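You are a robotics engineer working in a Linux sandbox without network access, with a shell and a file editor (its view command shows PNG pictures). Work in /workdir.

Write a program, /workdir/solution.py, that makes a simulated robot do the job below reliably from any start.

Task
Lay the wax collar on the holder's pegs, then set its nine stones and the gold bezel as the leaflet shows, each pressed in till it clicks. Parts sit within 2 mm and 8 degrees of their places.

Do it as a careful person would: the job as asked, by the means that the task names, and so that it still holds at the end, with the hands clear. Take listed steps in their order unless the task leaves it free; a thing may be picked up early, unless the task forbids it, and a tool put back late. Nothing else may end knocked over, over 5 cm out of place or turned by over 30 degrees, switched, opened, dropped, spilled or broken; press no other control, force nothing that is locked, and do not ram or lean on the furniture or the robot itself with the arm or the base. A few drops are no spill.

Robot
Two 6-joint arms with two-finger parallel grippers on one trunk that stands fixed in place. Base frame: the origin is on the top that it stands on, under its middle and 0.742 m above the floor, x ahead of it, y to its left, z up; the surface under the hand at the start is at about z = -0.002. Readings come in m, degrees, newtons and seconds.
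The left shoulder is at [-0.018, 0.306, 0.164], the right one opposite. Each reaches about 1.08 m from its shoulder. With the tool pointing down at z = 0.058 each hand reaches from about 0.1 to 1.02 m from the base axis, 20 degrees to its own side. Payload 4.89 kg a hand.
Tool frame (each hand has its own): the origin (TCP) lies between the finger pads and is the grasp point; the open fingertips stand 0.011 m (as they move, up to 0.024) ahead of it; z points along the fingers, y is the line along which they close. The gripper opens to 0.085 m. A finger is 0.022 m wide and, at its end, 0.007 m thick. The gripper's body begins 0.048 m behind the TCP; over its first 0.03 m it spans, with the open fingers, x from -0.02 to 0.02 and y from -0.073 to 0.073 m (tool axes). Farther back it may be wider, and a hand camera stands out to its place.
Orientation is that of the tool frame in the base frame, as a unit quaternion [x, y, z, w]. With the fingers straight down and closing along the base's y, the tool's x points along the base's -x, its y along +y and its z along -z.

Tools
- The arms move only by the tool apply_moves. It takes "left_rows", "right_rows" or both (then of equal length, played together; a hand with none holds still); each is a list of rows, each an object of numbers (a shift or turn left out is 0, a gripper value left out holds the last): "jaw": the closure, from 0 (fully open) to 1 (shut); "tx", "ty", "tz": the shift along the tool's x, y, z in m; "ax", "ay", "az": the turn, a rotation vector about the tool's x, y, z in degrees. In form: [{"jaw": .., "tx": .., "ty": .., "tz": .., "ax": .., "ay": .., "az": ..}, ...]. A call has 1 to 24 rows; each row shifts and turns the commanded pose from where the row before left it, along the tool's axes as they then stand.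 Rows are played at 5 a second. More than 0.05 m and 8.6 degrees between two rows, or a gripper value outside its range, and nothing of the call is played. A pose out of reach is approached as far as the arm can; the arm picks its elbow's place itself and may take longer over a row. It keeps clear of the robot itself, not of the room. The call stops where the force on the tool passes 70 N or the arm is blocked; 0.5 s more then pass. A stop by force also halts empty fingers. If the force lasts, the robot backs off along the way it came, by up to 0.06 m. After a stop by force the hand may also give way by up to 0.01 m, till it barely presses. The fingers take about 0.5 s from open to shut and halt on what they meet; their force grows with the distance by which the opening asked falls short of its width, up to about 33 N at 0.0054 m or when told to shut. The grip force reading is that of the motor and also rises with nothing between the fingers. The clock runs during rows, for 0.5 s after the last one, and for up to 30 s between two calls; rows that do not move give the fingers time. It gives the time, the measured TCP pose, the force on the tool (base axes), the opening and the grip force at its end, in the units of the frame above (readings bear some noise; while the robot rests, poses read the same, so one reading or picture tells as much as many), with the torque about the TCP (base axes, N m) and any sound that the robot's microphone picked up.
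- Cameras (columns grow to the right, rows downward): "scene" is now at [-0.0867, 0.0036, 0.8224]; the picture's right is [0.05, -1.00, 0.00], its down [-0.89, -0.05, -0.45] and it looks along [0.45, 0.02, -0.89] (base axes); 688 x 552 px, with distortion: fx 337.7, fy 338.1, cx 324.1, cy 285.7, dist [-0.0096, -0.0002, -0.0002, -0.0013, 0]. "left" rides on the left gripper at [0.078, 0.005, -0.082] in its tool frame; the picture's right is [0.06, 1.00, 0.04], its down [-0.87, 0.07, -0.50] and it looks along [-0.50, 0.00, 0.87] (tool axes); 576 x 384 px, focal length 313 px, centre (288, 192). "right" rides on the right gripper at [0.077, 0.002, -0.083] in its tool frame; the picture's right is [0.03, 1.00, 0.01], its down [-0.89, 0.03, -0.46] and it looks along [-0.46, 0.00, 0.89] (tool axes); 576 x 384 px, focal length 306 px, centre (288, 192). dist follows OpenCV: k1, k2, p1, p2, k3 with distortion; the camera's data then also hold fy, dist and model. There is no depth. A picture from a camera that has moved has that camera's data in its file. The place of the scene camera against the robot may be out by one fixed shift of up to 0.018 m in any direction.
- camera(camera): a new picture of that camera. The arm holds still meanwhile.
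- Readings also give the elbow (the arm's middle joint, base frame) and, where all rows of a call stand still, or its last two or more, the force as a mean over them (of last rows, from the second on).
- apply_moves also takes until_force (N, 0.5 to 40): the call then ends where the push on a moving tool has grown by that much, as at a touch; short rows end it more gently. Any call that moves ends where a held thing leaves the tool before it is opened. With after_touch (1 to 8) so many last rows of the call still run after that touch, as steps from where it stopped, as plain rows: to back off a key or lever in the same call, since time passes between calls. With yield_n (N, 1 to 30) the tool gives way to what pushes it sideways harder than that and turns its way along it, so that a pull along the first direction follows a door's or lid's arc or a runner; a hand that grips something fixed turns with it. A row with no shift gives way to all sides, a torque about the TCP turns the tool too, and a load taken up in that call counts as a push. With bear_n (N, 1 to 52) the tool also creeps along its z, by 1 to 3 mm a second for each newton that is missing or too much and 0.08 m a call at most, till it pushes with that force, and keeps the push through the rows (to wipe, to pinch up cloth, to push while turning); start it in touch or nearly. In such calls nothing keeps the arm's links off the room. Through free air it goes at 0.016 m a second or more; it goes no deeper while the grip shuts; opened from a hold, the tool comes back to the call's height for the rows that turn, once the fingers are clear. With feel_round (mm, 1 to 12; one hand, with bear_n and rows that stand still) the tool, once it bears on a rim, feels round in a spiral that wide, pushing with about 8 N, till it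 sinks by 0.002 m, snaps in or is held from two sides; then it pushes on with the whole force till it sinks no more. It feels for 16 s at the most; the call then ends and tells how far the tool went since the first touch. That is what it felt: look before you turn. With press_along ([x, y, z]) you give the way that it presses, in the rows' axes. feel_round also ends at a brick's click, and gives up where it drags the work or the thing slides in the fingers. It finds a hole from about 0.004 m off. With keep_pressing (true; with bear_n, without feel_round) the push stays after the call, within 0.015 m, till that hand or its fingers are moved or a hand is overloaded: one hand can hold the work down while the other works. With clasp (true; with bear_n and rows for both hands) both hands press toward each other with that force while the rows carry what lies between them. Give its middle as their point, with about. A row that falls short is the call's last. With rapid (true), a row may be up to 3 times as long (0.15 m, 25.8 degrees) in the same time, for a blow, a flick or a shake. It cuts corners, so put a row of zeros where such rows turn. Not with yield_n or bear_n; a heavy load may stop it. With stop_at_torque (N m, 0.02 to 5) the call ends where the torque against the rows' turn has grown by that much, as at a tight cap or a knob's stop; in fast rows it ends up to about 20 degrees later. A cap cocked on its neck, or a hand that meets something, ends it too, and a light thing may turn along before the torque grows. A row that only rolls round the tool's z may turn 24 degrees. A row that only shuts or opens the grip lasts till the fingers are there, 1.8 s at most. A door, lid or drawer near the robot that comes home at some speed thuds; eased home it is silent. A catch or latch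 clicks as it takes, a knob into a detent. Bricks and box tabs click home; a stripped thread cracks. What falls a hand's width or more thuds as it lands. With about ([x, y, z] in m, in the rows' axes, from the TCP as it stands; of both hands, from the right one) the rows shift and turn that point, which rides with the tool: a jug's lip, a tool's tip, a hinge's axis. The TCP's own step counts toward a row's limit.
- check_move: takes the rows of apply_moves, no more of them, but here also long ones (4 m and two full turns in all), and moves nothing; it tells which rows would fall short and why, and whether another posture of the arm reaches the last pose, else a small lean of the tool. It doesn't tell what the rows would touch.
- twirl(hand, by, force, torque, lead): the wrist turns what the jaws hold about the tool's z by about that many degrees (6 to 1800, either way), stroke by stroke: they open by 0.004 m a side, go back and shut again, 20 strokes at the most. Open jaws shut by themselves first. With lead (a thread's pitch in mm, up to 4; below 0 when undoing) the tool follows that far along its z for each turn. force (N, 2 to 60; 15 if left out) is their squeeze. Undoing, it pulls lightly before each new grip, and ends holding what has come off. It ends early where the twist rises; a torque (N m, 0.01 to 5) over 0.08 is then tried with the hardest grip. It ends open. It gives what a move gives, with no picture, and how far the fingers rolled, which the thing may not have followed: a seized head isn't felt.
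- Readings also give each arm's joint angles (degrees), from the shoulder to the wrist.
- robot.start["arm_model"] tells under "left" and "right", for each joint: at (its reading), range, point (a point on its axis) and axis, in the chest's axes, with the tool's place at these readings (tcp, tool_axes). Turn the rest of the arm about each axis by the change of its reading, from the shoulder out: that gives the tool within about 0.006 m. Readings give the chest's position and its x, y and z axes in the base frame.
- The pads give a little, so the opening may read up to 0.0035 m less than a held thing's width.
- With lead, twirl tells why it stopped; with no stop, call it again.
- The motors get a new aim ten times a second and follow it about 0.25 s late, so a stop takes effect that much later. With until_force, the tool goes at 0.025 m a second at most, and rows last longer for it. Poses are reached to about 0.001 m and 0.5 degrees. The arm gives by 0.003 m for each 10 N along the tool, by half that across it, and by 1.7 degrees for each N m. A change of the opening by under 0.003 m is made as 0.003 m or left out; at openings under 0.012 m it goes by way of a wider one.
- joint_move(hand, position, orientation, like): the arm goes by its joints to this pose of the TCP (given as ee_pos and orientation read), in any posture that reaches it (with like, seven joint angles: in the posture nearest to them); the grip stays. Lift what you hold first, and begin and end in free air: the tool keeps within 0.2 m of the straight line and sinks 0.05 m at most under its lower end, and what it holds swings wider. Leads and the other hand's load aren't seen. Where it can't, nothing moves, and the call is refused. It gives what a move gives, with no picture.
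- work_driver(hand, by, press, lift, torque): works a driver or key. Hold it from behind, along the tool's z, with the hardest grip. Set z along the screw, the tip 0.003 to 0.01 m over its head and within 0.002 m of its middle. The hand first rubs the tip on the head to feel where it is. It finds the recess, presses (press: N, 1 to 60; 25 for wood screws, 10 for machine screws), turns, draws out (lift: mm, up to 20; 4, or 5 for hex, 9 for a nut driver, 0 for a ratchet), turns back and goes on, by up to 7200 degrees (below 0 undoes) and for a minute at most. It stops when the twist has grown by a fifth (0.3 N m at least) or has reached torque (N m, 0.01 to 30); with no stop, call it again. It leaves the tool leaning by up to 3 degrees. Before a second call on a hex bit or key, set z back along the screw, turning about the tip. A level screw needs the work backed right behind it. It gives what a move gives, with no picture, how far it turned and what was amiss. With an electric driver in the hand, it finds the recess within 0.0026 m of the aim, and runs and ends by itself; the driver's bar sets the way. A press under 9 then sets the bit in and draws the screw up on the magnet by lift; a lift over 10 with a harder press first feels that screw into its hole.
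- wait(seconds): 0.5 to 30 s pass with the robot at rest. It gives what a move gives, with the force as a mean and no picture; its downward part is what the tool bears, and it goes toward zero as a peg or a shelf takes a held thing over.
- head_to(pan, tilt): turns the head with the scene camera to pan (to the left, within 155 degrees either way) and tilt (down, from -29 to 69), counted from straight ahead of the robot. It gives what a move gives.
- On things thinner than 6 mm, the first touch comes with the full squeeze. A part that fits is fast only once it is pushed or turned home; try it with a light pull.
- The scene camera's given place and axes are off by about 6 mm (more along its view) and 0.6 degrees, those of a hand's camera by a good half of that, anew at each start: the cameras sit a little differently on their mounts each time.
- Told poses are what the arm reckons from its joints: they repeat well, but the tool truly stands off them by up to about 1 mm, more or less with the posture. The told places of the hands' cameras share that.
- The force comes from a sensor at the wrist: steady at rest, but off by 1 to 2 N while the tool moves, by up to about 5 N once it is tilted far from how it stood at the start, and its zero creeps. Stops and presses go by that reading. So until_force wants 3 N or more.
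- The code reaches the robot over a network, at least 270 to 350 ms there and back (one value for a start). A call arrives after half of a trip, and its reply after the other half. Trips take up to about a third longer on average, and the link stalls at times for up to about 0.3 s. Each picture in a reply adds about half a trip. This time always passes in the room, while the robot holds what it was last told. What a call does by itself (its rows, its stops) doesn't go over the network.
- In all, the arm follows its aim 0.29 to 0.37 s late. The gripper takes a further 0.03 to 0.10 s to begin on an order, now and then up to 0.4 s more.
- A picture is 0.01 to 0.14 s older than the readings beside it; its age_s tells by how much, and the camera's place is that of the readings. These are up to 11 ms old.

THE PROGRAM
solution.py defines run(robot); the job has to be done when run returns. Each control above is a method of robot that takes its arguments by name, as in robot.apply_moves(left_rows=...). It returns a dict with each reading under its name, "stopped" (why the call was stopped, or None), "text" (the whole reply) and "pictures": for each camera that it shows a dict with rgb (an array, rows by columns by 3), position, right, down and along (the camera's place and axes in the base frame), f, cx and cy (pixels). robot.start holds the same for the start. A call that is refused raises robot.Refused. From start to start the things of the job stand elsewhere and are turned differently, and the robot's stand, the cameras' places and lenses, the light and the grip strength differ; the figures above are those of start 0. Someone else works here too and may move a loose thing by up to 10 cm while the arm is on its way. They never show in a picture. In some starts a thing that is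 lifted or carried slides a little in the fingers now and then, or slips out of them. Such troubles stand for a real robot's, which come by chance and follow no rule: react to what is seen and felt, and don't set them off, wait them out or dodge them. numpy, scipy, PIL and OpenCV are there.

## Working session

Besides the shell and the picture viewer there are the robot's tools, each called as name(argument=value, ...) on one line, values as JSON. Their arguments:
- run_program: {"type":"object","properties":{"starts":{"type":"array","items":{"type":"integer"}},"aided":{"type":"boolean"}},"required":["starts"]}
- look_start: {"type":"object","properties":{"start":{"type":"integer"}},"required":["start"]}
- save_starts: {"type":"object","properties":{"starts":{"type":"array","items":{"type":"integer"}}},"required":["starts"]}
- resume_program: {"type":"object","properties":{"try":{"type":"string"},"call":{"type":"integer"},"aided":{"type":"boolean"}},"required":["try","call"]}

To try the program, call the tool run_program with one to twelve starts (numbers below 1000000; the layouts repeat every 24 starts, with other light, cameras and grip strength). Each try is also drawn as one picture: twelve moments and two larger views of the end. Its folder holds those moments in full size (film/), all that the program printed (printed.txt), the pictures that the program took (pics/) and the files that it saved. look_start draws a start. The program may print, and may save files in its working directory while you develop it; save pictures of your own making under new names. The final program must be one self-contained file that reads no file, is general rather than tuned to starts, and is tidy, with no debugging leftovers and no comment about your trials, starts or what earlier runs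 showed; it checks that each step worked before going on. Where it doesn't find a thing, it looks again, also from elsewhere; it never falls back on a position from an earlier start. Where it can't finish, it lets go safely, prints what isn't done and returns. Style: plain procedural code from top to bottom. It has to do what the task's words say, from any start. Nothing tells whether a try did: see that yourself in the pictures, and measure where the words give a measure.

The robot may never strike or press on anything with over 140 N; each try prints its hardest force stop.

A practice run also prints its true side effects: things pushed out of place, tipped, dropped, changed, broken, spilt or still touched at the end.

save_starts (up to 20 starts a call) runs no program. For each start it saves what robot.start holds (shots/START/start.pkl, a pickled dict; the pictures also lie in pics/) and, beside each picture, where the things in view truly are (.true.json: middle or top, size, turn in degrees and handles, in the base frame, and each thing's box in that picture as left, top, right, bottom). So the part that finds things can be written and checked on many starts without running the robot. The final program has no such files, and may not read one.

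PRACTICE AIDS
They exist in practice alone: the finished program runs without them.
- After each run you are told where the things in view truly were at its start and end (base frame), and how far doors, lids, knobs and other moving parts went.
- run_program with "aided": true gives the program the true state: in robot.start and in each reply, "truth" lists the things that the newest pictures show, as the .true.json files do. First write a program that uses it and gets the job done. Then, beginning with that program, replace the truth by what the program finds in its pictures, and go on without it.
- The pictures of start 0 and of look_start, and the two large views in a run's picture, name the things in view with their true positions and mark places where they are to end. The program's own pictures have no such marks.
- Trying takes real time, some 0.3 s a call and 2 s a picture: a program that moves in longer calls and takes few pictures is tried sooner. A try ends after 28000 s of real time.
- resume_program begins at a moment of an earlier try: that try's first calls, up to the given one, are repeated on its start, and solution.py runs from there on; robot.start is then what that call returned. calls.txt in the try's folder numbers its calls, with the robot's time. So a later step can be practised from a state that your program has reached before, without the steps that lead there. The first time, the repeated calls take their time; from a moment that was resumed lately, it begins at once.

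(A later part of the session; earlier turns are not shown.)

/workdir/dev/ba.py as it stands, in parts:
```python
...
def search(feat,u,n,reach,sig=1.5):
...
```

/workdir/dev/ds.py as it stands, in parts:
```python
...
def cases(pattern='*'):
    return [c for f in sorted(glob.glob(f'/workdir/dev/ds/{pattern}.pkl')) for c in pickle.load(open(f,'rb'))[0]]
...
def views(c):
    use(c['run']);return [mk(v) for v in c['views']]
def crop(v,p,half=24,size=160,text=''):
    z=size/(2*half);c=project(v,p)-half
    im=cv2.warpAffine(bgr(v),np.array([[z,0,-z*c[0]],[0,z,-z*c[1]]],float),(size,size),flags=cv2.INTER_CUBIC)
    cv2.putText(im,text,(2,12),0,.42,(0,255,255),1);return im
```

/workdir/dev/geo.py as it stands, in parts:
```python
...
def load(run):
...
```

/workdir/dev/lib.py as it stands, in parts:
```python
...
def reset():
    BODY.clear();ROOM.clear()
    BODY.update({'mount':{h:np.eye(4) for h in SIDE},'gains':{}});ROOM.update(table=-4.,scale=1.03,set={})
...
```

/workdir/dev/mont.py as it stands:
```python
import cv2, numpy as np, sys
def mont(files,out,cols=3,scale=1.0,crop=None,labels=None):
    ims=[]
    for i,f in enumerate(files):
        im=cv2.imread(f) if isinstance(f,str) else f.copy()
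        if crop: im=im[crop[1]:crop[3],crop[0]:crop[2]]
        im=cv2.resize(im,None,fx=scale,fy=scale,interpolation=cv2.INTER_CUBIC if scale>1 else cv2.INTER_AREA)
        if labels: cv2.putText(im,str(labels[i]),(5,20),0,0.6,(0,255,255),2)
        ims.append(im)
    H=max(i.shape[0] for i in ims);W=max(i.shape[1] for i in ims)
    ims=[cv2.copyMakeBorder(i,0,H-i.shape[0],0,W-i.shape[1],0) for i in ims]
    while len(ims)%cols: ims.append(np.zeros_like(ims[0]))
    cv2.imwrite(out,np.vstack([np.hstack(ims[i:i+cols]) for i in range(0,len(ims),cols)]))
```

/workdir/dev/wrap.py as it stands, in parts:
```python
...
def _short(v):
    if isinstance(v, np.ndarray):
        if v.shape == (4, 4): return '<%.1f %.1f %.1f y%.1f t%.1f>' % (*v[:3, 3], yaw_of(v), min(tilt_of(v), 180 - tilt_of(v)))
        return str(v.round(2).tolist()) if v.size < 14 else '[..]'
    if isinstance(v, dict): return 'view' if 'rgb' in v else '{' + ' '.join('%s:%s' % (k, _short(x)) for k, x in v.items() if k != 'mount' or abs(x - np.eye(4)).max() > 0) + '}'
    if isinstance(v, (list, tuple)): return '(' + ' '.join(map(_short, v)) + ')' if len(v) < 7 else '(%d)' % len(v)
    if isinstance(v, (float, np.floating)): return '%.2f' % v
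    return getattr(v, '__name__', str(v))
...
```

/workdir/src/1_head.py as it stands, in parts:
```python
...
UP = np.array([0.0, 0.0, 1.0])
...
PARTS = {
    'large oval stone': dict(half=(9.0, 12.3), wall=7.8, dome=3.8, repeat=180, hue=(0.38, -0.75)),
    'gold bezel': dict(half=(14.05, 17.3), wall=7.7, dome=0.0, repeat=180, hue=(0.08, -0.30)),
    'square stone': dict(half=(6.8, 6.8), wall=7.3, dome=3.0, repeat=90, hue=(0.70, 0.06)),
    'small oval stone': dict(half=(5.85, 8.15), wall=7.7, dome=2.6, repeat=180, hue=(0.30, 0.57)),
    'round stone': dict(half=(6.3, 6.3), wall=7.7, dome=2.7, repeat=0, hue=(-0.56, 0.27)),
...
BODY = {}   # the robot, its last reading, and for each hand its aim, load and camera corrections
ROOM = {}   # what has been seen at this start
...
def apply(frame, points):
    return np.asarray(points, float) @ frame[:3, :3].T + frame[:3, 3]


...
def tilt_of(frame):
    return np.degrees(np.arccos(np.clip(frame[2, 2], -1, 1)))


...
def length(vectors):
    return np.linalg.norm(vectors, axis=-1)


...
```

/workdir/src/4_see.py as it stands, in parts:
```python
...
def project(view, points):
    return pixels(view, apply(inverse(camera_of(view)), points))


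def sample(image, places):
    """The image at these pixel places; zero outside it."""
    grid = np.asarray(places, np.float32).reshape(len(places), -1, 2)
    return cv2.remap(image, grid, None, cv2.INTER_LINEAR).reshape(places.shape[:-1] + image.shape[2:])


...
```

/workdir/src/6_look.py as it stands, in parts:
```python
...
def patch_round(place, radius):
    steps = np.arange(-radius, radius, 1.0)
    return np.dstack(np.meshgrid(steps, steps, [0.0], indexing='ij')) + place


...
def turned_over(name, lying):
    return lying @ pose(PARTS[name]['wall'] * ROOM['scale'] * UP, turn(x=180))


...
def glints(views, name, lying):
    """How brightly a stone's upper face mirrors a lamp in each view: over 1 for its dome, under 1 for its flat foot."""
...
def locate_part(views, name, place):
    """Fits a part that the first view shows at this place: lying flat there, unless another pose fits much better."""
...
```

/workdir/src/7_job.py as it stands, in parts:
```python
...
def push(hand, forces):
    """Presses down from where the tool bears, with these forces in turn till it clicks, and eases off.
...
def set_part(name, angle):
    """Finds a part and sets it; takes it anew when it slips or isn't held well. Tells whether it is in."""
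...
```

```bash
cd /workdir/dev && cat v1.py lib.py ds.py tilts.py && python v1.py 043_start121 340 353 403 -119 3 14
```

```text
"""v1.py RUN n0 n1 x y z [half]: crops round a point"""
from lib import *
run=sys.argv[1];n0,n1=map(int,sys.argv[2:4]);p=np.array(list(map(float,sys.argv[4:7])));half=int(sys.argv[7]) if len(sys.argv)>7 else 60
V=[v for v in runviews(run) if n0<=v['n']<=n1][:8];ims=[]
for v in V:
    z=400/(2*half);c=project(v,p)-half
    im=cv2.warpAffine(bgr(v),np.array([[z,0,-z*c[0]],[0,z,-z*c[1]]],float),(400,400),flags=cv2.INTER_CUBIC)
    cv2.putText(im,str(v['n']),(5,20),0,.6,(0,255,255),2);ims.append(im)
mont(ims,'../view/a.png',4,1)
import pickle,time,glob,sys,os,json
for _f in sorted(glob.glob('/workdir/src/[0-9]_*.py')): exec(compile(open(_f).read(),_f,'exec'))
np.set_printoptions(suppress=True,linewidth=220,precision=2)
sys.path.insert(0,'/workdir/dev')
from mont import mont
def tl(st,c): return pose(np.array(st[c+'_ee_pos'])*1e3,Rotation.from_quat(st[c+'_orientation']).as_matrix())
def reset():
    BODY.clear();ROOM.clear()
    BODY.update({'mount':{h:np.eye(4) for h in SIDE},'gains':{}});ROOM.update(table=-4.,scale=1.03,set={})
def oldviews(run):
    V=[]
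    for tag,c,r,st in pickle.load(open(f'/workdir/runs/{run}/log.pkl','rb')):
        if tag=='start' or c=='scene': continue
        v=view_of(c,r['pictures'][c],tl(st,c),st[c+'_opening']*1e3,tl(st,OTHER[c]));v['tag']=tag;v['truth']=r.get('truth');V.append(v)
    return V
def runname(s): return f'006_start{s}' if s<12 else f'007_start{s}'
def survey_of(s):
    reset();V=oldviews(runname(s))[:8]
    for h in SIDE: BODY['gains'][h]=white_balance([v for v in V if v['hand']==h])
    return V
def truths(s):
    T={}
    for tag,c,r,st in pickle.load(open(f'/workdir/runs/{runname(s)}/log.pkl','rb')):
        for t in r.get('truth',[]): T[t['name']+str(t['centre'])]=t
    return list(T.values())
def bgr(v): return v['rgb'][...,::-1].astype(np.uint8).copy()
def cell(p): return tuple(((np.array(p)[:2]-MAP[0,0,:2])/MAP_CELL).round().astype(int)[::-1].tolist())
def runlog(run):
    """the logged calls of a run, with their pictures put back"""
    d=glob.glob(f'/workdir/runs/{run}')[0];L=pickle.load(open(d+'/log.pkl','rb'))
    files=sorted((f for f in glob.glob(d+'/pics/*.png') if not os.path.basename(f).startswith('000')),key=lambda f:int(os.path.basename(f).split('_')[0]))
    for l,f in zip([l for l in L if l[0]=='camera'],files):
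        assert l[1]['camera'] in f
        l[2]['pictures'][l[1]['camera']]['rgb']=cv2.imread(f)[...,::-1].copy()
    return L
def runviews(run,state=True):
    reset();L=runlog(run);V=[];st=L[0][2]
    if state:
        r,b=pickle.load(open(glob.glob(f'/workdir/runs/{run}')[0]+'/state.pkl','rb'));ROOM.update(r);BODY.update(b)
    for i,(n,kw,r) in enumerate(L):
        if n=='apply_moves' and isinstance(r,dict): st=r
        if n=='camera':
            c=kw['camera'];v=view_of(c,r['pictures'][c],tl(st,c),st[c+'_opening']*1e3,tl(st,OTHER[c]));v['n']=i;v['truth']=r.get('truth');V.append(v)
    if state and 'wood' not in BODY:
        BODY['wood']={};ROOM['corner']=table_corner()
        for h in SIDE:
            C=[colours_at(v,apply(ROOM['holder'][h],patch_round((0,-30,-BED_HEIGHT),25))) for v in V[8:20] if v['hand']==h]
            BODY['wood'][h]=np.median(np.vstack([a[b] for a,_,b in C]),axis=0)
    return V
def overlay(v,outline,P,half=45,z=6,reach=2):
    tc=inverse(camera_of(v))@P@np.diag([ROOM['scale']]*3+[1])
    pts,edges,nn,sharp=match_outline(v,outline,tc,reach);p=pixels(v,apply(tc,pts))
    c=project(v,apply(P,(0,0,5))).round().astype(int)-half
    im=cv2.warpAffine(bgr(v),np.array([[z,0,-z*c[0]],[0,z,-z*c[1]]],float),(2*half*z,)*2,flags=cv2.INTER_CUBIC)
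    for a,e,s in zip(p,edges,sharp):
        cv2.circle(im,tuple(((a-c)*z).round().astype(int).tolist()),2,(0,255,255),-1);cv2.circle(im,tuple(((e-c)*z).round().astype(int).tolist()),2,(0,255,0) if s else (0,0,255),-1)
    return im
def state(run):
    reset();r,b=pickle.load(open(glob.glob(f'/workdir/runs/{run}')[0]+'/state.pkl','rb'));ROOM.update(r);BODY.update(b)
def why(h,T,op=0):
    f=np.vstack(finger_boxes(op));UN=['base']*5+['shoulder']*4+['upper']*11+['elbow']*4;LN=['fore']*10+['w1']*5+['w2']*4+['w3']*3+['hand']*3+['cam']*2+['finger']*len(f)
    if arm_balls(h,T) is None: return 'unreachable',posture_of(h,T).round().tolist()
    b=np.vstack([*arm_balls(h,T),np.c_[apply(T,f),np.zeros(len(f))]]);out=['body %.0f'%body_gap(h,T,f,rest_of_body(h,tool_of(OTHER[h],PARKED)))]
    for n,d in (('wall',wall_distance(b[:,:3])),('leaf',leaflet_distance(b[:,:3])),('holder',holder_distance(b[:,:3],h))):
        d=d-b[:,3];out.append('%s %.0f %s'%(n,d.min(),(UN+LN)[d.argmin()]))
    return ', '.join(out),posture_of(h,T).round().astype(int).tolist()
"""data set of close looks: ds.py GLOB.. writes ds/RUN.pkl"""
from lib import *
import re
os.makedirs('ds',exist_ok=True)
def key(nm): return 'beaded bezel' if 'bezel' in nm else nm
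if __name__=='__main__':
  for d in sorted(sum((glob.glob('/workdir/runs/'+a) for a in sys.argv[1:]),[])):
    run=d[14:]
    if os.path.exists(f'ds/{run}.pkl'): continue
    L=pickle.load(open(d+'/log.pkl','rb'))
    files=sorted((f for f in glob.glob(d+'/pics/*.png') if not os.path.basename(f).startswith('000')),key=lambda f:int(os.path.basename(f).split('_')[0]))
    cams={};st=L[0][2]
    for i,(n,kw,r) in enumerate(L):
        if n=='apply_moves' and isinstance(r,dict): st=r
        if n=='camera' and len(cams)<len(files):
            c=kw['camera'];cams[i]=dict(n=i,file=files[len(cams)],args=(c,r['pictures'][c],tl(st,c),st[c+'_opening']*1e3,tl(st,OTHER[c])),truth=r.get('truth') or [])
    T=open(d+'/trace.txt').read().split('\n');out=[]
    for k,l in enumerate(T):
        m=re.match(r' *(\d+)( +)check_sighting\((.*?) \[(.*?)\]',l)
        if not m: continue
        j=k+1
        while T[j] and len(re.match(r' *\d+( +)',T[j])[1])>len(m[2]): j+=1
        n1=int(T[j].split()[0]) if T[j] else len(L)
        fp=[re.search(r'fit_part\(.*?\[(.*?)\]',x) for x in T[k:j]];fp=[x for x in fp if x]
        vs=[cams[i] for i in cams if int(m[1])<=i<n1]
        if not vs: continue
        spot=np.array(eval(fp[0][1] if fp else m[4]))
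        tr=[t for v in vs for t in v['truth']]
        same=[t for t in tr if t['name']==key(m[3])]
        near=lambda ts:min(ts,key=lambda t:length((np.array(t['centre'])*1e3-spot)[:2])) if ts else None
        t=near(same);dist=length((np.array(t['centre'])*1e3-spot)[:2]) if t else 999
        out.append(dict(run=run,n=int(m[1]),name=m[3],place=np.array(eval(m[4])),spot=spot,fitted=bool(fp),views=vs,true=t,dist=dist,result=l.split('-> ')[-1]))
    pickle.dump((out,cams),open(f'ds/{run}.pkl','wb'));print(run,len(out),len(cams),len(files))
def cases(pattern='*'):
    return [c for f in sorted(glob.glob(f'/workdir/dev/ds/{pattern}.pkl')) for c in pickle.load(open(f,'rb'))[0]]
_cur=[None]
def mk(cam):
    c,p,*r=cam['args'];p=dict(p,rgb=cv2.imread(cam['file'])[...,::-1].copy());v=view_of(c,p,*r);v['n']=cam['n'];v['truth']=cam['truth'];return v
def use(run):
    if _cur[0]!=run:
        state(run);_cur[0]=run
        if 'wood' not in BODY:
            cams=list(pickle.load(open(f'/workdir/dev/ds/{run}.pkl','rb'))[1].values());V=[mk(c) for c in cams[8:20]];BODY['wood']={};ROOM['corner']=table_corner()
            for h in SIDE:
                C=[colours_at(v,apply(ROOM['holder'][h],patch_round((0,-30,-BED_HEIGHT),25))) for v in V if v['hand']==h]
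                BODY['wood'][h]=np.median(np.vstack([a[b] for a,_,b in C]),axis=0)
def views(c):
    use(c['run']);return [mk(v) for v in c['views']]
def crop(v,p,half=24,size=160,text=''):
    z=size/(2*half);c=project(v,p)-half
    im=cv2.warpAffine(bgr(v),np.array([[z,0,-z*c[0]],[0,z,-z*c[1]]],float),(size,size),flags=cv2.INTER_CUBIC)
    cv2.putText(im,text,(2,12),0,.42,(0,255,255),1);return im
import json,glob,os
def things(s): return list({t['name']+str(t['centre']):t for f in glob.glob(f'/workdir/shots/{s}/pics/*.true.json') for t in (lambda j:j if isinstance(j,list) else j.get('things',[]))(json.load(open(f)))}.values())
S=sorted(map(int,os.listdir('/workdir/shots')))
if __name__=='__main__':
  for k in range(24):
    print(k,end=': ')
    for s in S:
        if s%24==k:
            T=things(s);print(s,[(t['name'][:11],t['tilt']) for t in T if t.get('tilt',0)>3] or '',*[(round(t['centre'][0]*1e3),round(t['centre'][1]*1e3),round(t['yaw'])) for t in T if 'collar' in t['name']],end='; ')
    print()
```

View /workdir/view/a.png

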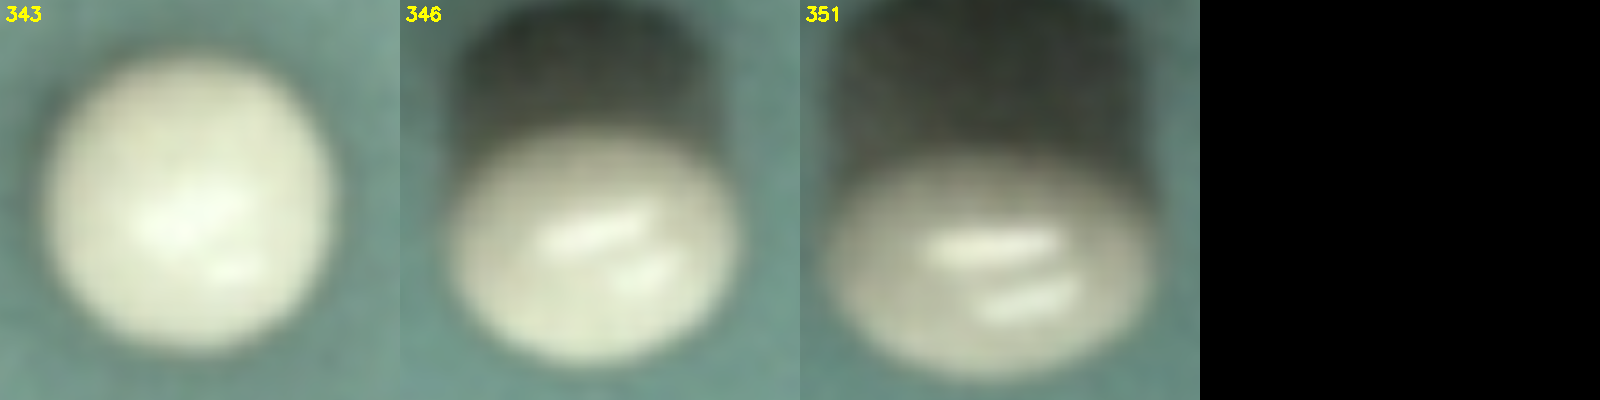

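```bash
cd /workdir/dev && ls ds | tr '\n' ' '; ls ../runs | tr '\n' ' '; cat p5.py p6.py p7.py; python tilts.py | cut -c1-200
```

```text
027_start0.pkl 027_start10.pkl 027_start11.pkl 027_start15.pkl 027_start2.pkl 027_start22.pkl 027_start3.pkl 027_start7.pkl 028_start0.pkl 028_start10.pkl 028_start12.pkl 028_start13.pkl 028_start14.pkl 028_start22.pkl 028_start4.pkl 028_start5.pkl 028_start6.pkl 028_start8.pkl 034_start13.pkl 034_start16.pkl 034_start17.pkl 034_start18.pkl 034_start19.pkl 034_start21.pkl 034_start22.pkl 034_start23.pkl 034_start4.pkl 034_start5.pkl 003_start3 004_start0 005_start0 005_start24 005_start48 006_start0 006_start1 006_start10 006_start11 006_start2 006_start3 006_start4 006_start5 006_start6 006_start7 006_start8 006_start9 007_start12 007_start13 007_start14 007_start15 007_start16 007_start17 007_start18 007_start19 007_start20 007_start21 007_start22 007_start23 008_start0 009_start0 010_start0 011_start0 012_start0 013_start0 014_start0 015_start0 016_start0 017_start0 018_start0 019_start0 020_start3 021_start15 021_start2 021_start20 021_start3 022_start0 023_start0 023_start1 024_start0 024_start1 024_start15 024_start2 024_start20 024_start9 026_start2 027_start0 027_start10 027_start11 027_start15 027_start2 027_start22 027_start3 027_start7 028_start0 028_start10 028_start12 028_start13 028_start14 028_start22 028_start4 028_start5 028_start6 028_start8 029_start22 030_start8 031_start8 032_start22 033_start22 034_start13 034_start16 034_start17 034_start18 034_start19 034_start21 034_start22 034_start23 034_start4 034_start5 035_start23 036_start100 036_start101 036_start104 036_start108 036_start109 036_start112 036_start113 036_start114 036_start115 036_start117 036_start118 036_start119 037_start100 038_start100 038_start101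 039_start100 039_start101 040_start100 041_start100 042_start100 042_start104 042_start108 042_start109 042_start112 042_start113 042_start114 042_start115 043_start120 043_start121 043_start122 043_start123 043_start125 043_start126 043_start127 043_start129 043_start130 043_start141 043_start142 043_start143 from ds import *
from multiprocessing import Pool
def one(c):
    V=views(c);name=c['name'];place=c['spot'];H=[]
    def go(middles,turns,lee,tag):
        out=[]
        for i,m in enumerate(middles):
            for yaw,tilt in turns:
                g=pose(m,turn(z=yaw)@turn(y=tilt))@pose(-middle_of(name));f=fit_part(V,name,g,lee)
                if f['match']<.35: continue
                mid=middle_of(name);pts=apply(f['pose'],mid+(part_corners(name)*ROOM['scale']-mid)*(.9,.9,.85))[::1 if 'square' in name else 3]
                col=np.array([np.c_[colours_at(v,pts)[:2]] for v in V],np.float16)
                out.append(dict(pose=f['pose'],match=f['match'],tag=tag,i=i,t0=tilt,col=col,mid=apply(f['pose'],mid),low=lowest_of(name,f['pose']),rest=resting_level(apply(f['pose'],mid)+np.r_[6*radial(np.arange(0,360,60)),[[0,0,0]]])[:,2]-ROOM['table']))
        return out
    s=place-camera_of(V[0])[:3,3];mids=place+np.outer(ROOM['table']+np.arange(5,40,6.2)-place[2],s/s[2])
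    H=go(mids,list(product(range(0,PARTS[name]['repeat'] or 1,30),(0,180))),0,'flat')
    b=max(H,key=lambda h:h['match']) if H else None
    if b is None or b['match']<.88: H+=go([place]+([b['mid']] if b else []),[(y,t) for t,e in((25,90),(90,45),(140,90)) for y in range(0,360,e)],25,'tip')
    return dict(run=c['run'],n=c['n'],name=name,true=c['true'],H=H,table=ROOM['table'])
if __name__=='__main__':
    cv2.setNumThreads(1)
    C=[c for c in cases() if c['fitted'] and c['dist']<12 and len(c['views'])>1 and not(c['run']=='034_start19' and c['n']>1060) and not(c['run']=='034_start4' and 200<c['n']<345)]
    R=Pool(2).map(one,C,chunksize=10);pickle.dump(R,open('p5.pkl','wb'));print(len(R))
from lib import *
R=pickle.load(open('p5.pkl','rb'))
def bad(r,h):
    t=r['true'];a=tilt_of(h['pose']);fold=lambda x:min(x,180-x);fl=(a>90)!=(t['tilt']>90)
    return abs(fold(a)-fold(t['tilt']))>(8 if t['tilt']<3 else 25) or length((h['mid']-np.array(t['centre'])*1e3)[:2])>3 or abs(h['mid'][2]-t['centre'][2]*1e3)>3+1.5*fl
def share(r,h,thr):
    c=h['col'].astype(float);w=PARTS[r['name']]['hue']
    if w: return np.clip(likeness(c[...,:2],w,1.0)/thr,0,1).mean()
    m=np.median(c,axis=1,keepdims=True);return (length((c-m)[...,:2])<.08).mean()
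def pick(r,sc,marg=.08):
    F=[h for h in r['H'] if h['tag']=='flat'];T=[h for h in r['H'] if h['tag']=='tip']
    f=max(F,key=sc) if F else None;t=max(T,key=sc) if T else None
    return t if t and (f is None or sc(t)>sc(f)+marg and 13<tilt_of(t['pose'])<167) else f
for thr in(.3,.5,.8):
  for k in (0,.5,1,2):
    for hov in (0,.015):
      B=[r['run'][:4]+r['run'][9:]+'_%d'%r['n'] for r in R for h in [pick(r,lambda h:h['match']+k*share(r,h,thr)-hov*np.clip(h['low']-r['table']-(h['rest'].max()-5)-4.5,0,6))] if h is None or bad(r,h)]
      print(thr,k,hov,len(B),' '.join(B) if k in(0,1) and thr==.5 else '')
exec(open('p6.py').read().split('for thr in')[0])
# margin between best good and best bad hypothesis on plain upright cases
for thr,k,hov in ((.3,0,0),(.3,.5,0),(.3,1,0),(.3,.5,.015),(.3,1,.015),(.2,1,.015),(.3,1,.03)):
    M=[]
    for r in R:
        if r['true']['tilt']>3: continue
        sc=lambda h:h['match']+k*share(r,h,thr)-hov*np.clip(h['low']-r['table']-(h['rest'].max()-5)-4.5,0,6)-.08*(h['tag']=='tip')
        H=[h for h in r['H'] if h['tag']=='flat' or 13<tilt_of(h['pose'])<167]
        g=max([sc(h) for h in H if not bad(r,h)]+[0]);b=max([(sc(h),h['tag']) for h in H if bad(r,h)]+[(0,'')]);M.append((g-b[0],r['run'][:4]+r['run'][9:]+'_%d'%r['n']+r['name'][0]+b[1][:1]))
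    M.sort();print(thr,k,hov,' '.join('%.2f:%s'%m for m in M[:11]))
0: 0  (194, 220, -87); 24  (194, 220, -87); 
1: 1  (230, 419, -44); 25  (230, 419, -44); 49  (230, 419, -44); 
2: 2  (255, 443, -120); 26  (255, 443, -120); 50  (255, 443, -120); 
3: 3  (321, 326, 110); 27  (321, 326, 110); 51  (321, 327, 110); 
4: 4  (315, 317, -46); 28  (315, 317, -46); 52  (315, 317, -46); 
5: 5 ; 29 ; 
6: 6  (296, 353, -140); 30  (296, 353, -140); 
7: 7  (284, 330, -65); 31  (284, 330, -65); 
8: 8  (227, 285, -106); 32  (227, 285, -106); 
9: 9  (348, -254, 97); 33  (348, -254, 97); 
10: 10  (238, 400, -102); 34  (238, 400, -102); 
11: 11 [('round stone', 38)] (150, 210, -96); 35 [('round stone', 38)] (150, 210, -96); 
12: 12  (334, 238, 85); 36  (334, 238, 85); 
13: 13  (214, 294, -84); 37  (214, 294, -84); 
14: 14  (269, 409, -109); 38  (269, 409, -109); 
15: 15 [('small oval ', 90)]; 39 [('small oval ', 90)] (188, 187, -119); 
16: 16  (219, 304, -171); 40 ; 
17: 17  (242, 344, 117); 41  (242, 344, 117); 
18: 18  (321, 337, -93); 42  (321, 337, -93); 
19: 19  (233, 314, -88); 43  (233, 314, -88); 
20: 20 ; 44 [('wax collar ', 6)] (229, 268, 106); 
21: 21  (360, 377, -142); 45  (360, 377, -142); 
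22: 22  (282, 279, -86); 46  (282, 279, -86); 
23: 23  (299, 372, -85); 47  (299, 372, -85); 
```

```bash
cd /workdir/dev && sed -i "s/re.search(r'fit_part\\\\(/re.search(r'(?:fit|locate)_part\\\\(/" ds.py && grep -n "fp=" ds.py | cut -c1-150 && python ds.py '036_*' '038_*' '039_*' '042_*' '043_*' '033_*' '035_*' | wc -l && cat > u1.py <<'E'
from ds import *
from multiprocessing import Pool
def one(c):
    V=views(c);name=c['name']
    fit=locate_part(V,name,c['spot'])
    if fit['match']<.55: return None
    P=fit['pose']
    if 9<tilt_of(P)<171: return None
    if P[2,2]<0: P=turned_over(name,P)
    part=PARTS[name];out=[]
    for v in V:
        c0=project(v,apply(P,(0,0,part['wall']*ROOM['scale']))).round().astype(int)
        if (c0<40).any() or c0[0]>535 or c0[1]>343: continue
        rgb=v['rgb'][c0[1]-40:c0[1]+40,c0[0]-40:c0[0]+40].copy()
        out.append(dict(v,rgb=rgb,smooth=None,free=None,truth=None,centre=v['centre']-c0+40))
    return dict(run=c['run'],n=c['n'],name=name,tilt=c['true']['tilt'],pose=P,views=out,scale=ROOM['scale'],table=ROOM['table'],mount=BODY['mount'],gains=BODY['gains'],z=c['true']['foot_top_z'][0]*1e3)
if __name__=='__main__':
    cv2.setNumThreads(1)
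    C=[c for c in cases() if c['fitted'] and c['dist']<8 and len(c['views'])>1 and 'stone' in c['name'] and not 5<c['true']['tilt']<165]
    print(len(C))
    R=[r for r in Pool(2).map(one,C,chunksize=10) if r];pickle.dump(R,open('u1.pkl','wb'));print(len(R),[(r['name'],r['run'],r['n']) for r in R if r['tilt']>90])
E
time python u1.py
```

```text
24:        fp=[re.search(r'(?:fit|locate)_part\(.*?\[(.*?)\]',x) for x in T[k:j]];fp=[x for x in fp if x]
38
570
550 [('round stone', '034_start16', 470), ('round stone', '034_start16', 524), ('round stone', '034_start16', 558), ('round stone', '034_start16', 597), ('large oval stone', '034_start17', 137), ('large oval stone', '034_start17', 197), ('large oval stone', '034_start17', 231), ('large oval stone', '034_start17', 252), ('small oval stone', '034_start17', 900), ('small oval stone', '034_start17', 958), ('small oval stone', '034_start17', 992), ('small oval stone', '034_start17', 1026), ('small oval stone', '034_start17', 1060), ('round stone', '034_start18', 496), ('round stone', '034_start18', 566), ('round stone', '034_start18', 588), ('round stone', '034_start18', 644), ('round stone', '034_start18', 680), ('small round stone', '034_start18', 1577), ('large oval stone', '034_start19', 164), ('round stone', '034_start19', 801), ('round stone', '034_start19', 834), ('round stone', '034_start19', 886), ('round stone', '034_start19', 1009), ('round stone', '034_start19', 1044), ('round stone', '034_start19', 1060), ('small oval stone', '034_start19', 3301), ('small oval stone', '034_start4', 393), ('small oval stone', '034_start4', 479), ('small oval stone', '034_start4', 511), ('small oval stone', '034_start4', 573), ('small oval stone', '034_start4', 635)]
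real	2m37.498s
user	5m9.491s
sys	0m1.668s
```

```bash
cd /workdir/dev && cat > u2.py <<'E'
from ds import *
R=pickle.load(open('u1.pkl','rb'))
def setup(r): reset();ROOM.update(scale=r['scale'],table=r['table']);BODY.update(mount=r['mount'],gains=r['gains'])
def feats(r):
    setup(r);name=r['name'];part=PARTS[name];P=r['pose'];g=glints(r['views'],name,P);F=[]
    face=patch_round((0.5,0.5,0),10).reshape(-1,3)/10;face=face[length(face)<1]
    pts=apply(P,(0.72*face*(*part['half'],0)+part['wall']*UP)*ROOM['scale'])
    for v,gg in zip(r['views'],g):
        rgb=sample(cv2.GaussianBlur(v['rgb'],(0,0),.7),project(v,pts));y=np.log(rgb.mean(axis=1)+6)
        A=np.c_[np.ones(len(face)),face[:,:2]];co=np.linalg.lstsq(A,y,rcond=None)[0]
        B=np.c_[A,length(face)**2];cb=np.linalg.lstsq(B,y,rcond=None)[0]
        F.append([gg,y.std()*100,(y-A@co).std()*100,-cb[3]*100,rgb.max(axis=1).mean()])
    return np.array(F)
if __name__=='__main__':
  for name in PARTS:
    for up in (1,0):
        X=[feats(r) for r in R if r['name']==name and (r['tilt']<90)==up and len(r['views'])>1]
        if not X: continue
        print(name,'up' if up else 'DOWN',len(X))
        for nm,f in (('med',np.median),('max',np.max)):
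            M=np.array([f(x,axis=0) for x in X]);S=np.sort(M,axis=0)
            print('   ',nm,*[(S[:4,k] if up else S[::-1][:5,k]).round(1) for k in range(4)])
  ims=[]
  for r in R:
    if r['tilt']>90 and len(r['views'])>1:
        setup(r)
        for v,f in list(zip(r['views'],feats(r)))[:2]: ims.append(crop(v,apply(r['pose'],(0,0,6)),24,130,'%.1f %.1f %.1f'%tuple(f[:3])))
  mont(ims,'../view/a.png',12,1)
E
python u2.py
```

```text
large oval stone up 55
    med [1.5 1.5 1.7 1.7] [14.4 14.5 15.1 15.1] [13.1 13.2 13.7 13.8] [ 6.4 11.6 12.8 13.4]
    max [1.8 2.1 2.2 2.3] [17.7 17.7 17.8 17.8] [15.7 15.8 15.9 16.5] [16.1 33.  33.5 34.4]
large oval stone DOWN 5
    med [0.4 0.3 0.1 0.1 0.1] [22.6 11.1 11.   5.5  2.8] [9.  4.9 3.  1.3 1.2] [  3.5  -1.1  -1.1  -7.  -13.9]
    max [0.4 0.4 0.2 0.1 0.1] [32.2 19.6 13.5  5.7  3.1] [15.7  6.2  5.1  1.7  1.4] [ 6.8  1.2 -0.9 -3.6 -5.3]
square stone up 152
    med [1.3 1.3 1.4 1.4] [17.1 18.7 18.8 19.4] [13.5 15.2 15.2 16.5] [-14.6   3.8   7.1   7.5]
    max [1.8 1.9 1.9 2.1] [20.8 21.3 22.2 22.8] [14.8 17.8 17.8 18.5] [-11.4  12.5  13.   14.1]
small oval stone up 106
    med [2.1 2.1 2.2 2.2] [14.2 14.8 14.9 15.6] [13.2 13.2 13.8 13.8] [11.9 14.5 14.7 15.5]
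    max [2.2 2.3 2.4 2.6] [15.7 18.  18.  18.5] [13.4 14.9 15.2 15.2] [19.4 19.8 21.8 23.3]
small oval stone DOWN 11
    med [0.4 0.3 0.3 0.3 0.2] [7.3 6.9 6.3 5.9 5.7] [2.7 2.7 2.5 2.2 1.7] [ 1.4  0.4  0.4  0.  -0.2]
    max [0.4 0.4 0.4 0.3 0.3] [10.9 10.9 10.3  9.4  8.6] [3.5 3.4 3.2 2.9 2.7] [2.9 2.8 1.  0.7 0.7]
round stone up 99
    med [1.8 1.9 2.  2. ] [13.8 14.5 15.4 15.4] [12.2 12.4 12.6 13.2] [19.5 19.6 20.2 22. ]
    max [2.  2.  2.1 2.1] [14.1 16.  16.  16.3] [12.2 13.2 13.5 13.6] [21.4 27.7 31.3 31.3]
round stone DOWN 15
    med [1.8 0.6 0.6 0.6 0.4] [16.6  8.2  6.7  6.6  3.6] [8.  2.  1.8 1.6 1.6] [ 1.2  0.5  0.4 -0.2 -0.3]
    max [3.  0.8 0.6 0.6 0.5] [28.2 26.  25.1 15.2 12.4] [14.2  9.3  8.8  3.2  3.2] [21.1 20.2  5.8  3.6  1. ]
small round stone up 106
    med [0.5 1.2 1.2 1.3] [5.8 6.  6.3 6.4] [4.7 5.  5.  5.1] [10.1 12.1 12.7 12.8]
    max [0.6 1.4 1.4 1.4] [6.8 6.8 6.9 7.2] [5.3 5.7 6.  6. ] [10.4 14.3 15.1 15.1]
small round stone DOWN 1
    med [0.5] [1.5] [1.1] [-0.8]
    max [0.6] [2.] [1.5] [-0.1]
```

View /workdir/view/a.png

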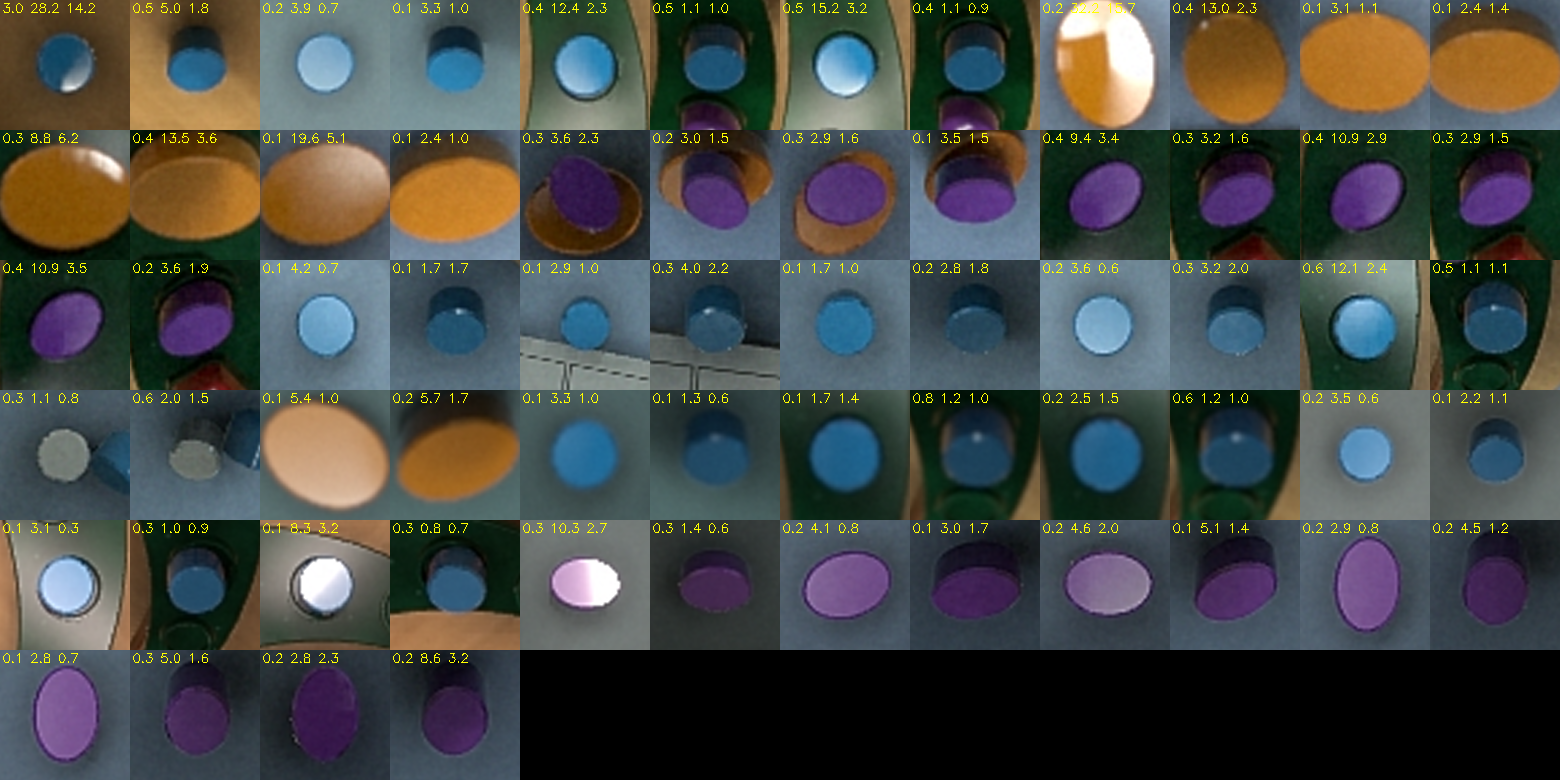

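```bash
cd /workdir/dev && cat > u3.py <<'E'
from u2 import *
for name in PARTS:
    for up in (1,0):
        X=[feats(r)[:,2] for r in R if r['name']==name and (r['tilt']<90)==up and len(r['views'])>1]
        if not X: continue
        a=np.sort([x[0] for x in X]);b=np.sort(np.concatenate([x[1:] for x in X]))
        print(name,up,(a[:6],b[:6],np.median(a),np.median(b)) if up else (a[::-1][:6],b[::-1][:6]))
E
python u3.py; grep -n "" /workdir/runs/043_start129/trace.txt | awk -F: '{print $2 ":" $3}' | awk '$1>=186 && $1<=202' | cut -c1-230; sed -n '186,204p' /workdir/runs/043_start129/calls.txt | cut -c1-200
```

```text
large oval stone 1 (array([15.24, 15.5 , 15.72, 15.84, 15.88, 15.94]), array([7.62, 7.91, 8.44, 8.78, 8.84, 8.84]), np.float64(18.07975465984704), np.float64(14.497590431365683))
large oval stone 0 (array([15.74,  6.15,  5.09,  1.09,  1.02]), array([3.63, 2.3 , 1.66, 1.36, 0.97]))
square stone 1 (array([13.64, 14.84, 17.66, 17.78, 17.82, 18.53]), array([ 9.73,  9.77,  9.97, 10.03, 10.43, 10.59]), np.float64(26.907023861463426), np.float64(19.920761733001786))
small oval stone 1 (array([ 7.93, 12.44, 12.92, 14.91, 15.18, 15.18]), array([ 7.63,  9.62, 10.37, 11.35, 11.39, 12.28]), np.float64(18.71210143567982), np.float64(16.91295725046411))
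small oval stone 0 (array([3.52, 3.4 , 2.88, 2.71, 2.27, 2.26]), array([3.2 , 1.94, 1.72, 1.7 , 1.62, 1.55]))
round stone 1 (array([12.08, 12.19, 13.28, 13.28, 13.47, 13.59]), array([10.57, 11.08, 11.23, 11.31, 12.  , 12.11]), np.float64(15.901447208430627), np.float64(15.206143786806939))
round stone 0 (array([14.21,  3.2 ,  3.19,  2.43,  2.26,  1.46]), array([9.3 , 8.81, 2.16, 2.01, 1.79, 1.79]))
small round stone 1 (array([3.12, 3.14, 3.16, 3.75, 3.86, 3.89]), array([3.38, 4.07, 4.64, 5.31, 5.43, 5.47]), np.float64(5.873001334083188), np.float64(7.167816000396416))
small round stone 0 (array([0.82]), array([1.47]))
 186   grip_as_seen(right gold bezel <0.3 -0.0 25.7 y-0.1 t0.1>) -> <0.3 -0.0 25.7 y-0.1 t0.1>:
 187    fit_outline((view) outline <291.0 -1.0 45.9 y89.6 t0.2>) -> {pose:<291.0 -1.4 45.9 y89.6 t0.2> scale
 187   glide(right <291.4 -0.3 59.3 y89.5 t0.1> 8.00) -> True | <291.2 0.1 59.4 y89.5 t0.3> F[0.0, 0.0, 0.0] op35.7 g86.7  :
 188   lower_until_touch(right <291.4 -0.3 52.3 y89.5 t0.1> 3) -> 2.35:
 188    glide(right <291.4 -0.3 49.3 y89.5 t0.1> 1.50 until_force=3) -> False | <291.3 -0.5 54.6 y89.5 t0.3> F[0.2, 0.1, 0.5] op35.7 g86.7  d): the force on the tool changed by as much as 
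 189   push(right (24 34)) -> None | <290.7 -0.2 54.6 y89.5 t0.4> F[1.4, 0.6, 4.9] op35.7 g86.7  :
 192  open_to(right 40.70) -> None | <290.6 -0.2 54.6 y89.5 t0.3> F[0.4, 0.4, 0.1] op40.3 g0.1  :
 193  glide(right <291.0 -0.9 82.1 y89.5 t0.3> 8.00) -> True | <290.5 -0.9 82.0 y89.5 t0.3> F[0.2, 0.3, -0.3] op40.3 g0.0  :
 194  press_home(right gold bezel 0.00) -> True:
 194   open_to(right 28.26) -> None | <290.5 -0.9 82.0 y89.5 t0.3> F[0.3, 0.2, -0.4] op28.4 g0.1  :
 195   travel(right <291.4 -0.5 67.1 y89.5 t0.0>) -> True | <291.1 -0.0 67.3 y89.5 t0.2> F[-0.1, 0.0, 0.1] op28.4 g0.0  :
 197   lower_until_touch(right <291.4 -0.5 58.1 y89.5 t0.0> 3) -> 1.35:
 197    glide(right <291.4 -0.5 55.1 y89.5 t0.0> 1.50 until_force=3) -> False | <291.2 -0.1 59.5 y89.5 t0.2> F[-0.1, 0.3, 0.8] op28.4 g0.0  d): the force on the tool changed by as much as 
 198   push(right (36 43 50 57)) -> None | <292.0 -0.7 58.4 y89.5 t0.3> F[0.6, -0.1, 0.8] op28.7 g0.1 snap d): the force on the tool passed its limit at 70
 201   glide(right <291.4 -0.5 83.1 y89.5 t0.0> 8.00) -> True | <290.9 -0.7 81.5 y89.5 t0.2> F[0.8, 0.4, -0.5] op28.7 g0.1  :
 202 set_part(square stone 20.20) -> True:
 202  check_sighting(square stone [232.0, -132.0, 2.13]) -> (right <231.7 -130.7 -5.5 y-34.6 t0.0> view):
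 202   look_at(right [232.0, -132.0, 2.13] 170 89.51 15) -> view:
 202    open_to(right 0) -> None | <290.9 -0.7 81.5 y89.5 t0.2> F[0.7, 0.3, -0.6] op0.0 g69.4  :
186 387.6 s camera
187 389.4 s apply_moves
188 391.4 s apply_moves
189 393.9 s apply_moves
190 396.0 s apply_moves
191 398.8 s apply_moves
192 400.9 s apply_moves
193 403.0 s apply_moves
194 405.0 s apply_moves
195 405.3 s check_move
196 407.3 s apply_moves
197 409.8 s apply_moves
198 412.8 s apply_moves
199 414.8 s apply_moves
200 416.5 s apply_moves
201 418.6 s apply_moves
202 420.7 s apply_moves
203 421.1 s check_move
204 423.6 s apply_moves
```

```bash
cd /workdir/dev && cat > u4.py <<'E'
import pickle,glob,re,sys
for d in sorted(sum((glob.glob('/workdir/runs/'+a) for a in sys.argv[1:]),[])):
    L=pickle.load(open(d+'/log.pkl','rb'));T=open(d+'/trace.txt').read().split('\n')
    for k,l in enumerate(T):
        if 'push(' in l and '36 43' in l:
            a,b=int(l.split()[0]),int(T[k+1].split()[0]);h=re.search(r'push\((\w+)',l)[1]
            print(d[14:],a,[(L[i][2][h+'_ft_force'][2],L[i][2].get('heard'),(L[i][2]['stopped'] or '')[30:90]) for i in range(a,b)])
E
python u4.py '042_*' '043_*'
```

```text
042_start104 186 [(31.0, 'snap', ''), (0.2, None, ' the held thing left the tool; the commanded pose is now the')]
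042_start109 168 [(33.2, None, ''), (40.0, None, ''), (48.2, 'snap', ''), (5.2, None, '')]
042_start112 175 [(33.0, None, ''), (38.4, 'snap', ''), (3.0, None, '')]
042_start113 339 [(31.2, None, ''), (41.3, None, ''), (49.6, None, ''), (54.0, None, ''), (5.1, None, '')]
043_start129 198 [(33.2, None, ''), (39.6, None, ''), (0.8, 'snap', ' the force on the tool passed its limit at 70 N (the reading')]
043_start130 222 [(30.7, None, ''), (40.3, None, ''), (47.0, 'snap', ''), (5.2, None, '')]
043_start143 189 [(30.8, None, ''), (38.4, None, ''), (53.0, 'snap', ''), (4.8, None, '')]
```

```bash
cd /workdir/dev && python - <<'E'
import pickle
L=pickle.load(open('/workdir/runs/043_start129/log.pkl','rb'))
print(L[200][2]['text'][:900]); print(L[200][1])
for i in (189,190,191): print(L[i][2]['right_ft_force'],L[i][2]['right_ee_pos'])
E
cat > u5.py <<'E'
import pickle,glob,re,sys
for d in sorted(sum((glob.glob('/workdir/runs/'+a) for a in sys.argv[1:]),[])):
    L=pickle.load(open(d+'/log.pkl','rb'));T=open(d+'/trace.txt').read().split('\n');cur=''
    for k,l in enumerate(T):
        if 'set_part(' in l: cur=l
        if 'push(' in l and 'bezel' in cur:
            a,b=int(l.split()[0]),int(T[k+1].split()[0]);h=re.search(r'push\((\w+)',l)[1]
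            print(d[14:],a,'top' if '24' not in l.split('->')[0][8:] else 'grip',[(L[i][2][h+'_ft_force'][2],(L[i][2].get('heard') or '')+(L[i][2]['stopped'] or '')[34:54]) for i in range(a,b)])
E
python u5.py '027_*' '028_*' '036_*' '042_*' '043_*' | sed "s/, '')/)/g" | cut -c1-150
```

```text
clock: 416.5
left_ee_pos: [0.0993, 0.1304, 0.6994]
left_orientation: [0.001, 1.0, -0.001, 0.001]
left_ft_force: [0.4, -1.8, -0.4]
left_mean force: [0.72, -1.3, -0.42]
left_wrist_torque: [0.23, 0.07, -0.02]
left_opening: 0.0241
left_gripper_force: 0.0
left_joint angles: [55.0, -1.7, 0.0, 27.7, 26.2, 90.0, 54.9]
left_elbow: [0.0469, 0.426, 0.5891]
right_ee_pos: [0.292, -0.0007, 0.0584]
right_orientation: [-0.704, 0.71, 0.002, 0.002]
right_ft_force: [0.6, -0.1, 0.8]
right_mean force: [-2.56, -3.47, 47.78]
right_wrist_torque: [0.04, 0.08, -0.02]
right_opening: 0.0287
right_gripper_force: 0.1
right_joint angles: [44.7, 11.5, 0.0, 124.2, 136.0, 89.8, -44.8]
right_elbow: [0.116, -0.3549, 0.5798]
right joints allow a turn about the tool's z of: [220.0, -130.0]
chest position: [-0.0002, -0.0001, 0.1639]
chest axes: [[1.0, 0.0001, 0.0001], [-0.0001, 1.0, 0.0001], [-0.0001, -0.0001, 1.0]]
heard: sn
{'right_rows': [{'tx': 0.0001983726381894818, 'ty': 0.00019548759379779313, 'tz': 0.0018731291725582863, 'ax': 0.0, 'ay': 0.0, 'az': 0.0}, {'tx': 0.0001983726381894807, 'ty': 0.00019548759379779313, 'tz': 0.0018731291725582794, 'ax': 0.0, 'ay': 0.0, 'az': 0.0}, {}, {}, {}]}
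[0.0, -1.3, 20.1] [0.291, -0.0001, 0.0544]
[-1.6, -1.4, 32.5] [0.2912, -0.0001, 0.0543]
[1.4, 0.6, 4.9] [0.2907, -0.0002, 0.0546]
027_start0 309 grip [(5.8)]
027_start0 310 top [(5.9)]
027_start0 317 top [(6.1)]
027_start0 318 top [(3.9)]
027_start11 153 grip [(8.3)]
027_start11 154 top [(8.9)]
027_start11 161 top [(7.3)]
027_start11 162 top [(2.8, 'snape force on the tool ')]
027_start15 159 grip [(8.7)]
027_start15 160 top [(9.4)]
027_start15 167 top [(5.9)]
027_start15 168 top [(3.8, 'snap')]
027_start2 270 grip [(4.6)]
027_start2 271 top [(5.2, 'snap')]
027_start3 159 grip [(6.1)]
027_start3 160 top [(3.4, 'snap')]
027_start7 179 grip [(6.5, 'snap')]
028_start10 180 grip [(3.3, 'snap')]
028_start12 158 grip [(8.2)]
028_start12 159 top [(1.0)]
028_start12 166 top [(4.9)]
028_start12 167 top [(3.9, 'snap')]
028_start13 164 grip [(7.0)]
028_start13 165 top [(6.9)]
028_start13 172 top [(5.9)]
028_start13 173 top [(2.8, 'snap')]
028_start14 206 grip [(3.0, 'snap')]
028_start22 160 grip [(8.2)]
028_start22 161 top [(8.5)]
028_start22 168 top [(5.9)]
028_start22 169 top [(5.7)]
028_start5 162 grip [(8.6)]
028_start5 163 top [(5.4, 'snap')]
028_start6 158 grip [(7.9)]
028_start6 159 top [(8.1)]
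028_start6 166 top [(6.1)]
028_start6 167 top [(4.1, 'snap')]
028_start8 151 grip [(3.4, 'snap')]
042_start100 159 grip [(20.3, 'snap'), (3.5)]
042_start104 176 grip [(20.0), (32.6), (4.8)]
042_start104 186 top [(31.0, 'snap'), (0.2, ' held thing left the')]
042_start108 157 grip [(19.9, 'snap'), (3.5)]
042_start109 159 grip [(20.6), (29.5), (2.8)]
042_start109 168 top [(33.2), (40.0), (48.2, 'snap'), (5.2)]
042_start112 166 grip [(20.8), (27.2), (0.5)]
042_start112 175 top [(33.0), (38.4, 'snap'), (3.0)]
042_start114 155 grip [(18.7, 'snap'), (3.3)]
042_start115 162 grip [(19.3, 'snap'), (3.8)]
043_start120 156 grip [(18.6, 'snap'), (2.7)]
043_start121 152 grip [(17.7, 'snap'), (3.0)]
043_start122 205 grip [(15.7, 'snap'), (2.0)]
043_start123 181 grip [(21.2), (32.5, 'snap'), (2.9)]
043_start125 161 grip [(17.3, 'snap'), (3.1)]
043_start126 161 grip [(17.5, 'snap'), (5.4)]
043_start127 182 grip [(17.8), (31.2, 'snap'), (0.9)]
043_start129 189 grip [(20.1), (32.5), (4.9)]
043_start129 198 top [(33.2), (39.6), (0.8, 'snap force on the tool p')]
043_start130 212 grip [(19.9), (30.7), (5.7)]
043_start130 222 top [(30.7), (40.3), (47.0, 'snap'), (5.2)]
043_start141 164 grip [(20.3), (31.9, 'snap'), (2.2)]
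043_start142 160 grip [(18.7, 'snap'), (4.1)]
043_start143 180 grip [(19.5), (20.9), (-0.1)]
043_start143 189 top [(30.8), (38.4), (53.0, 'snap'), (4.8)]
```

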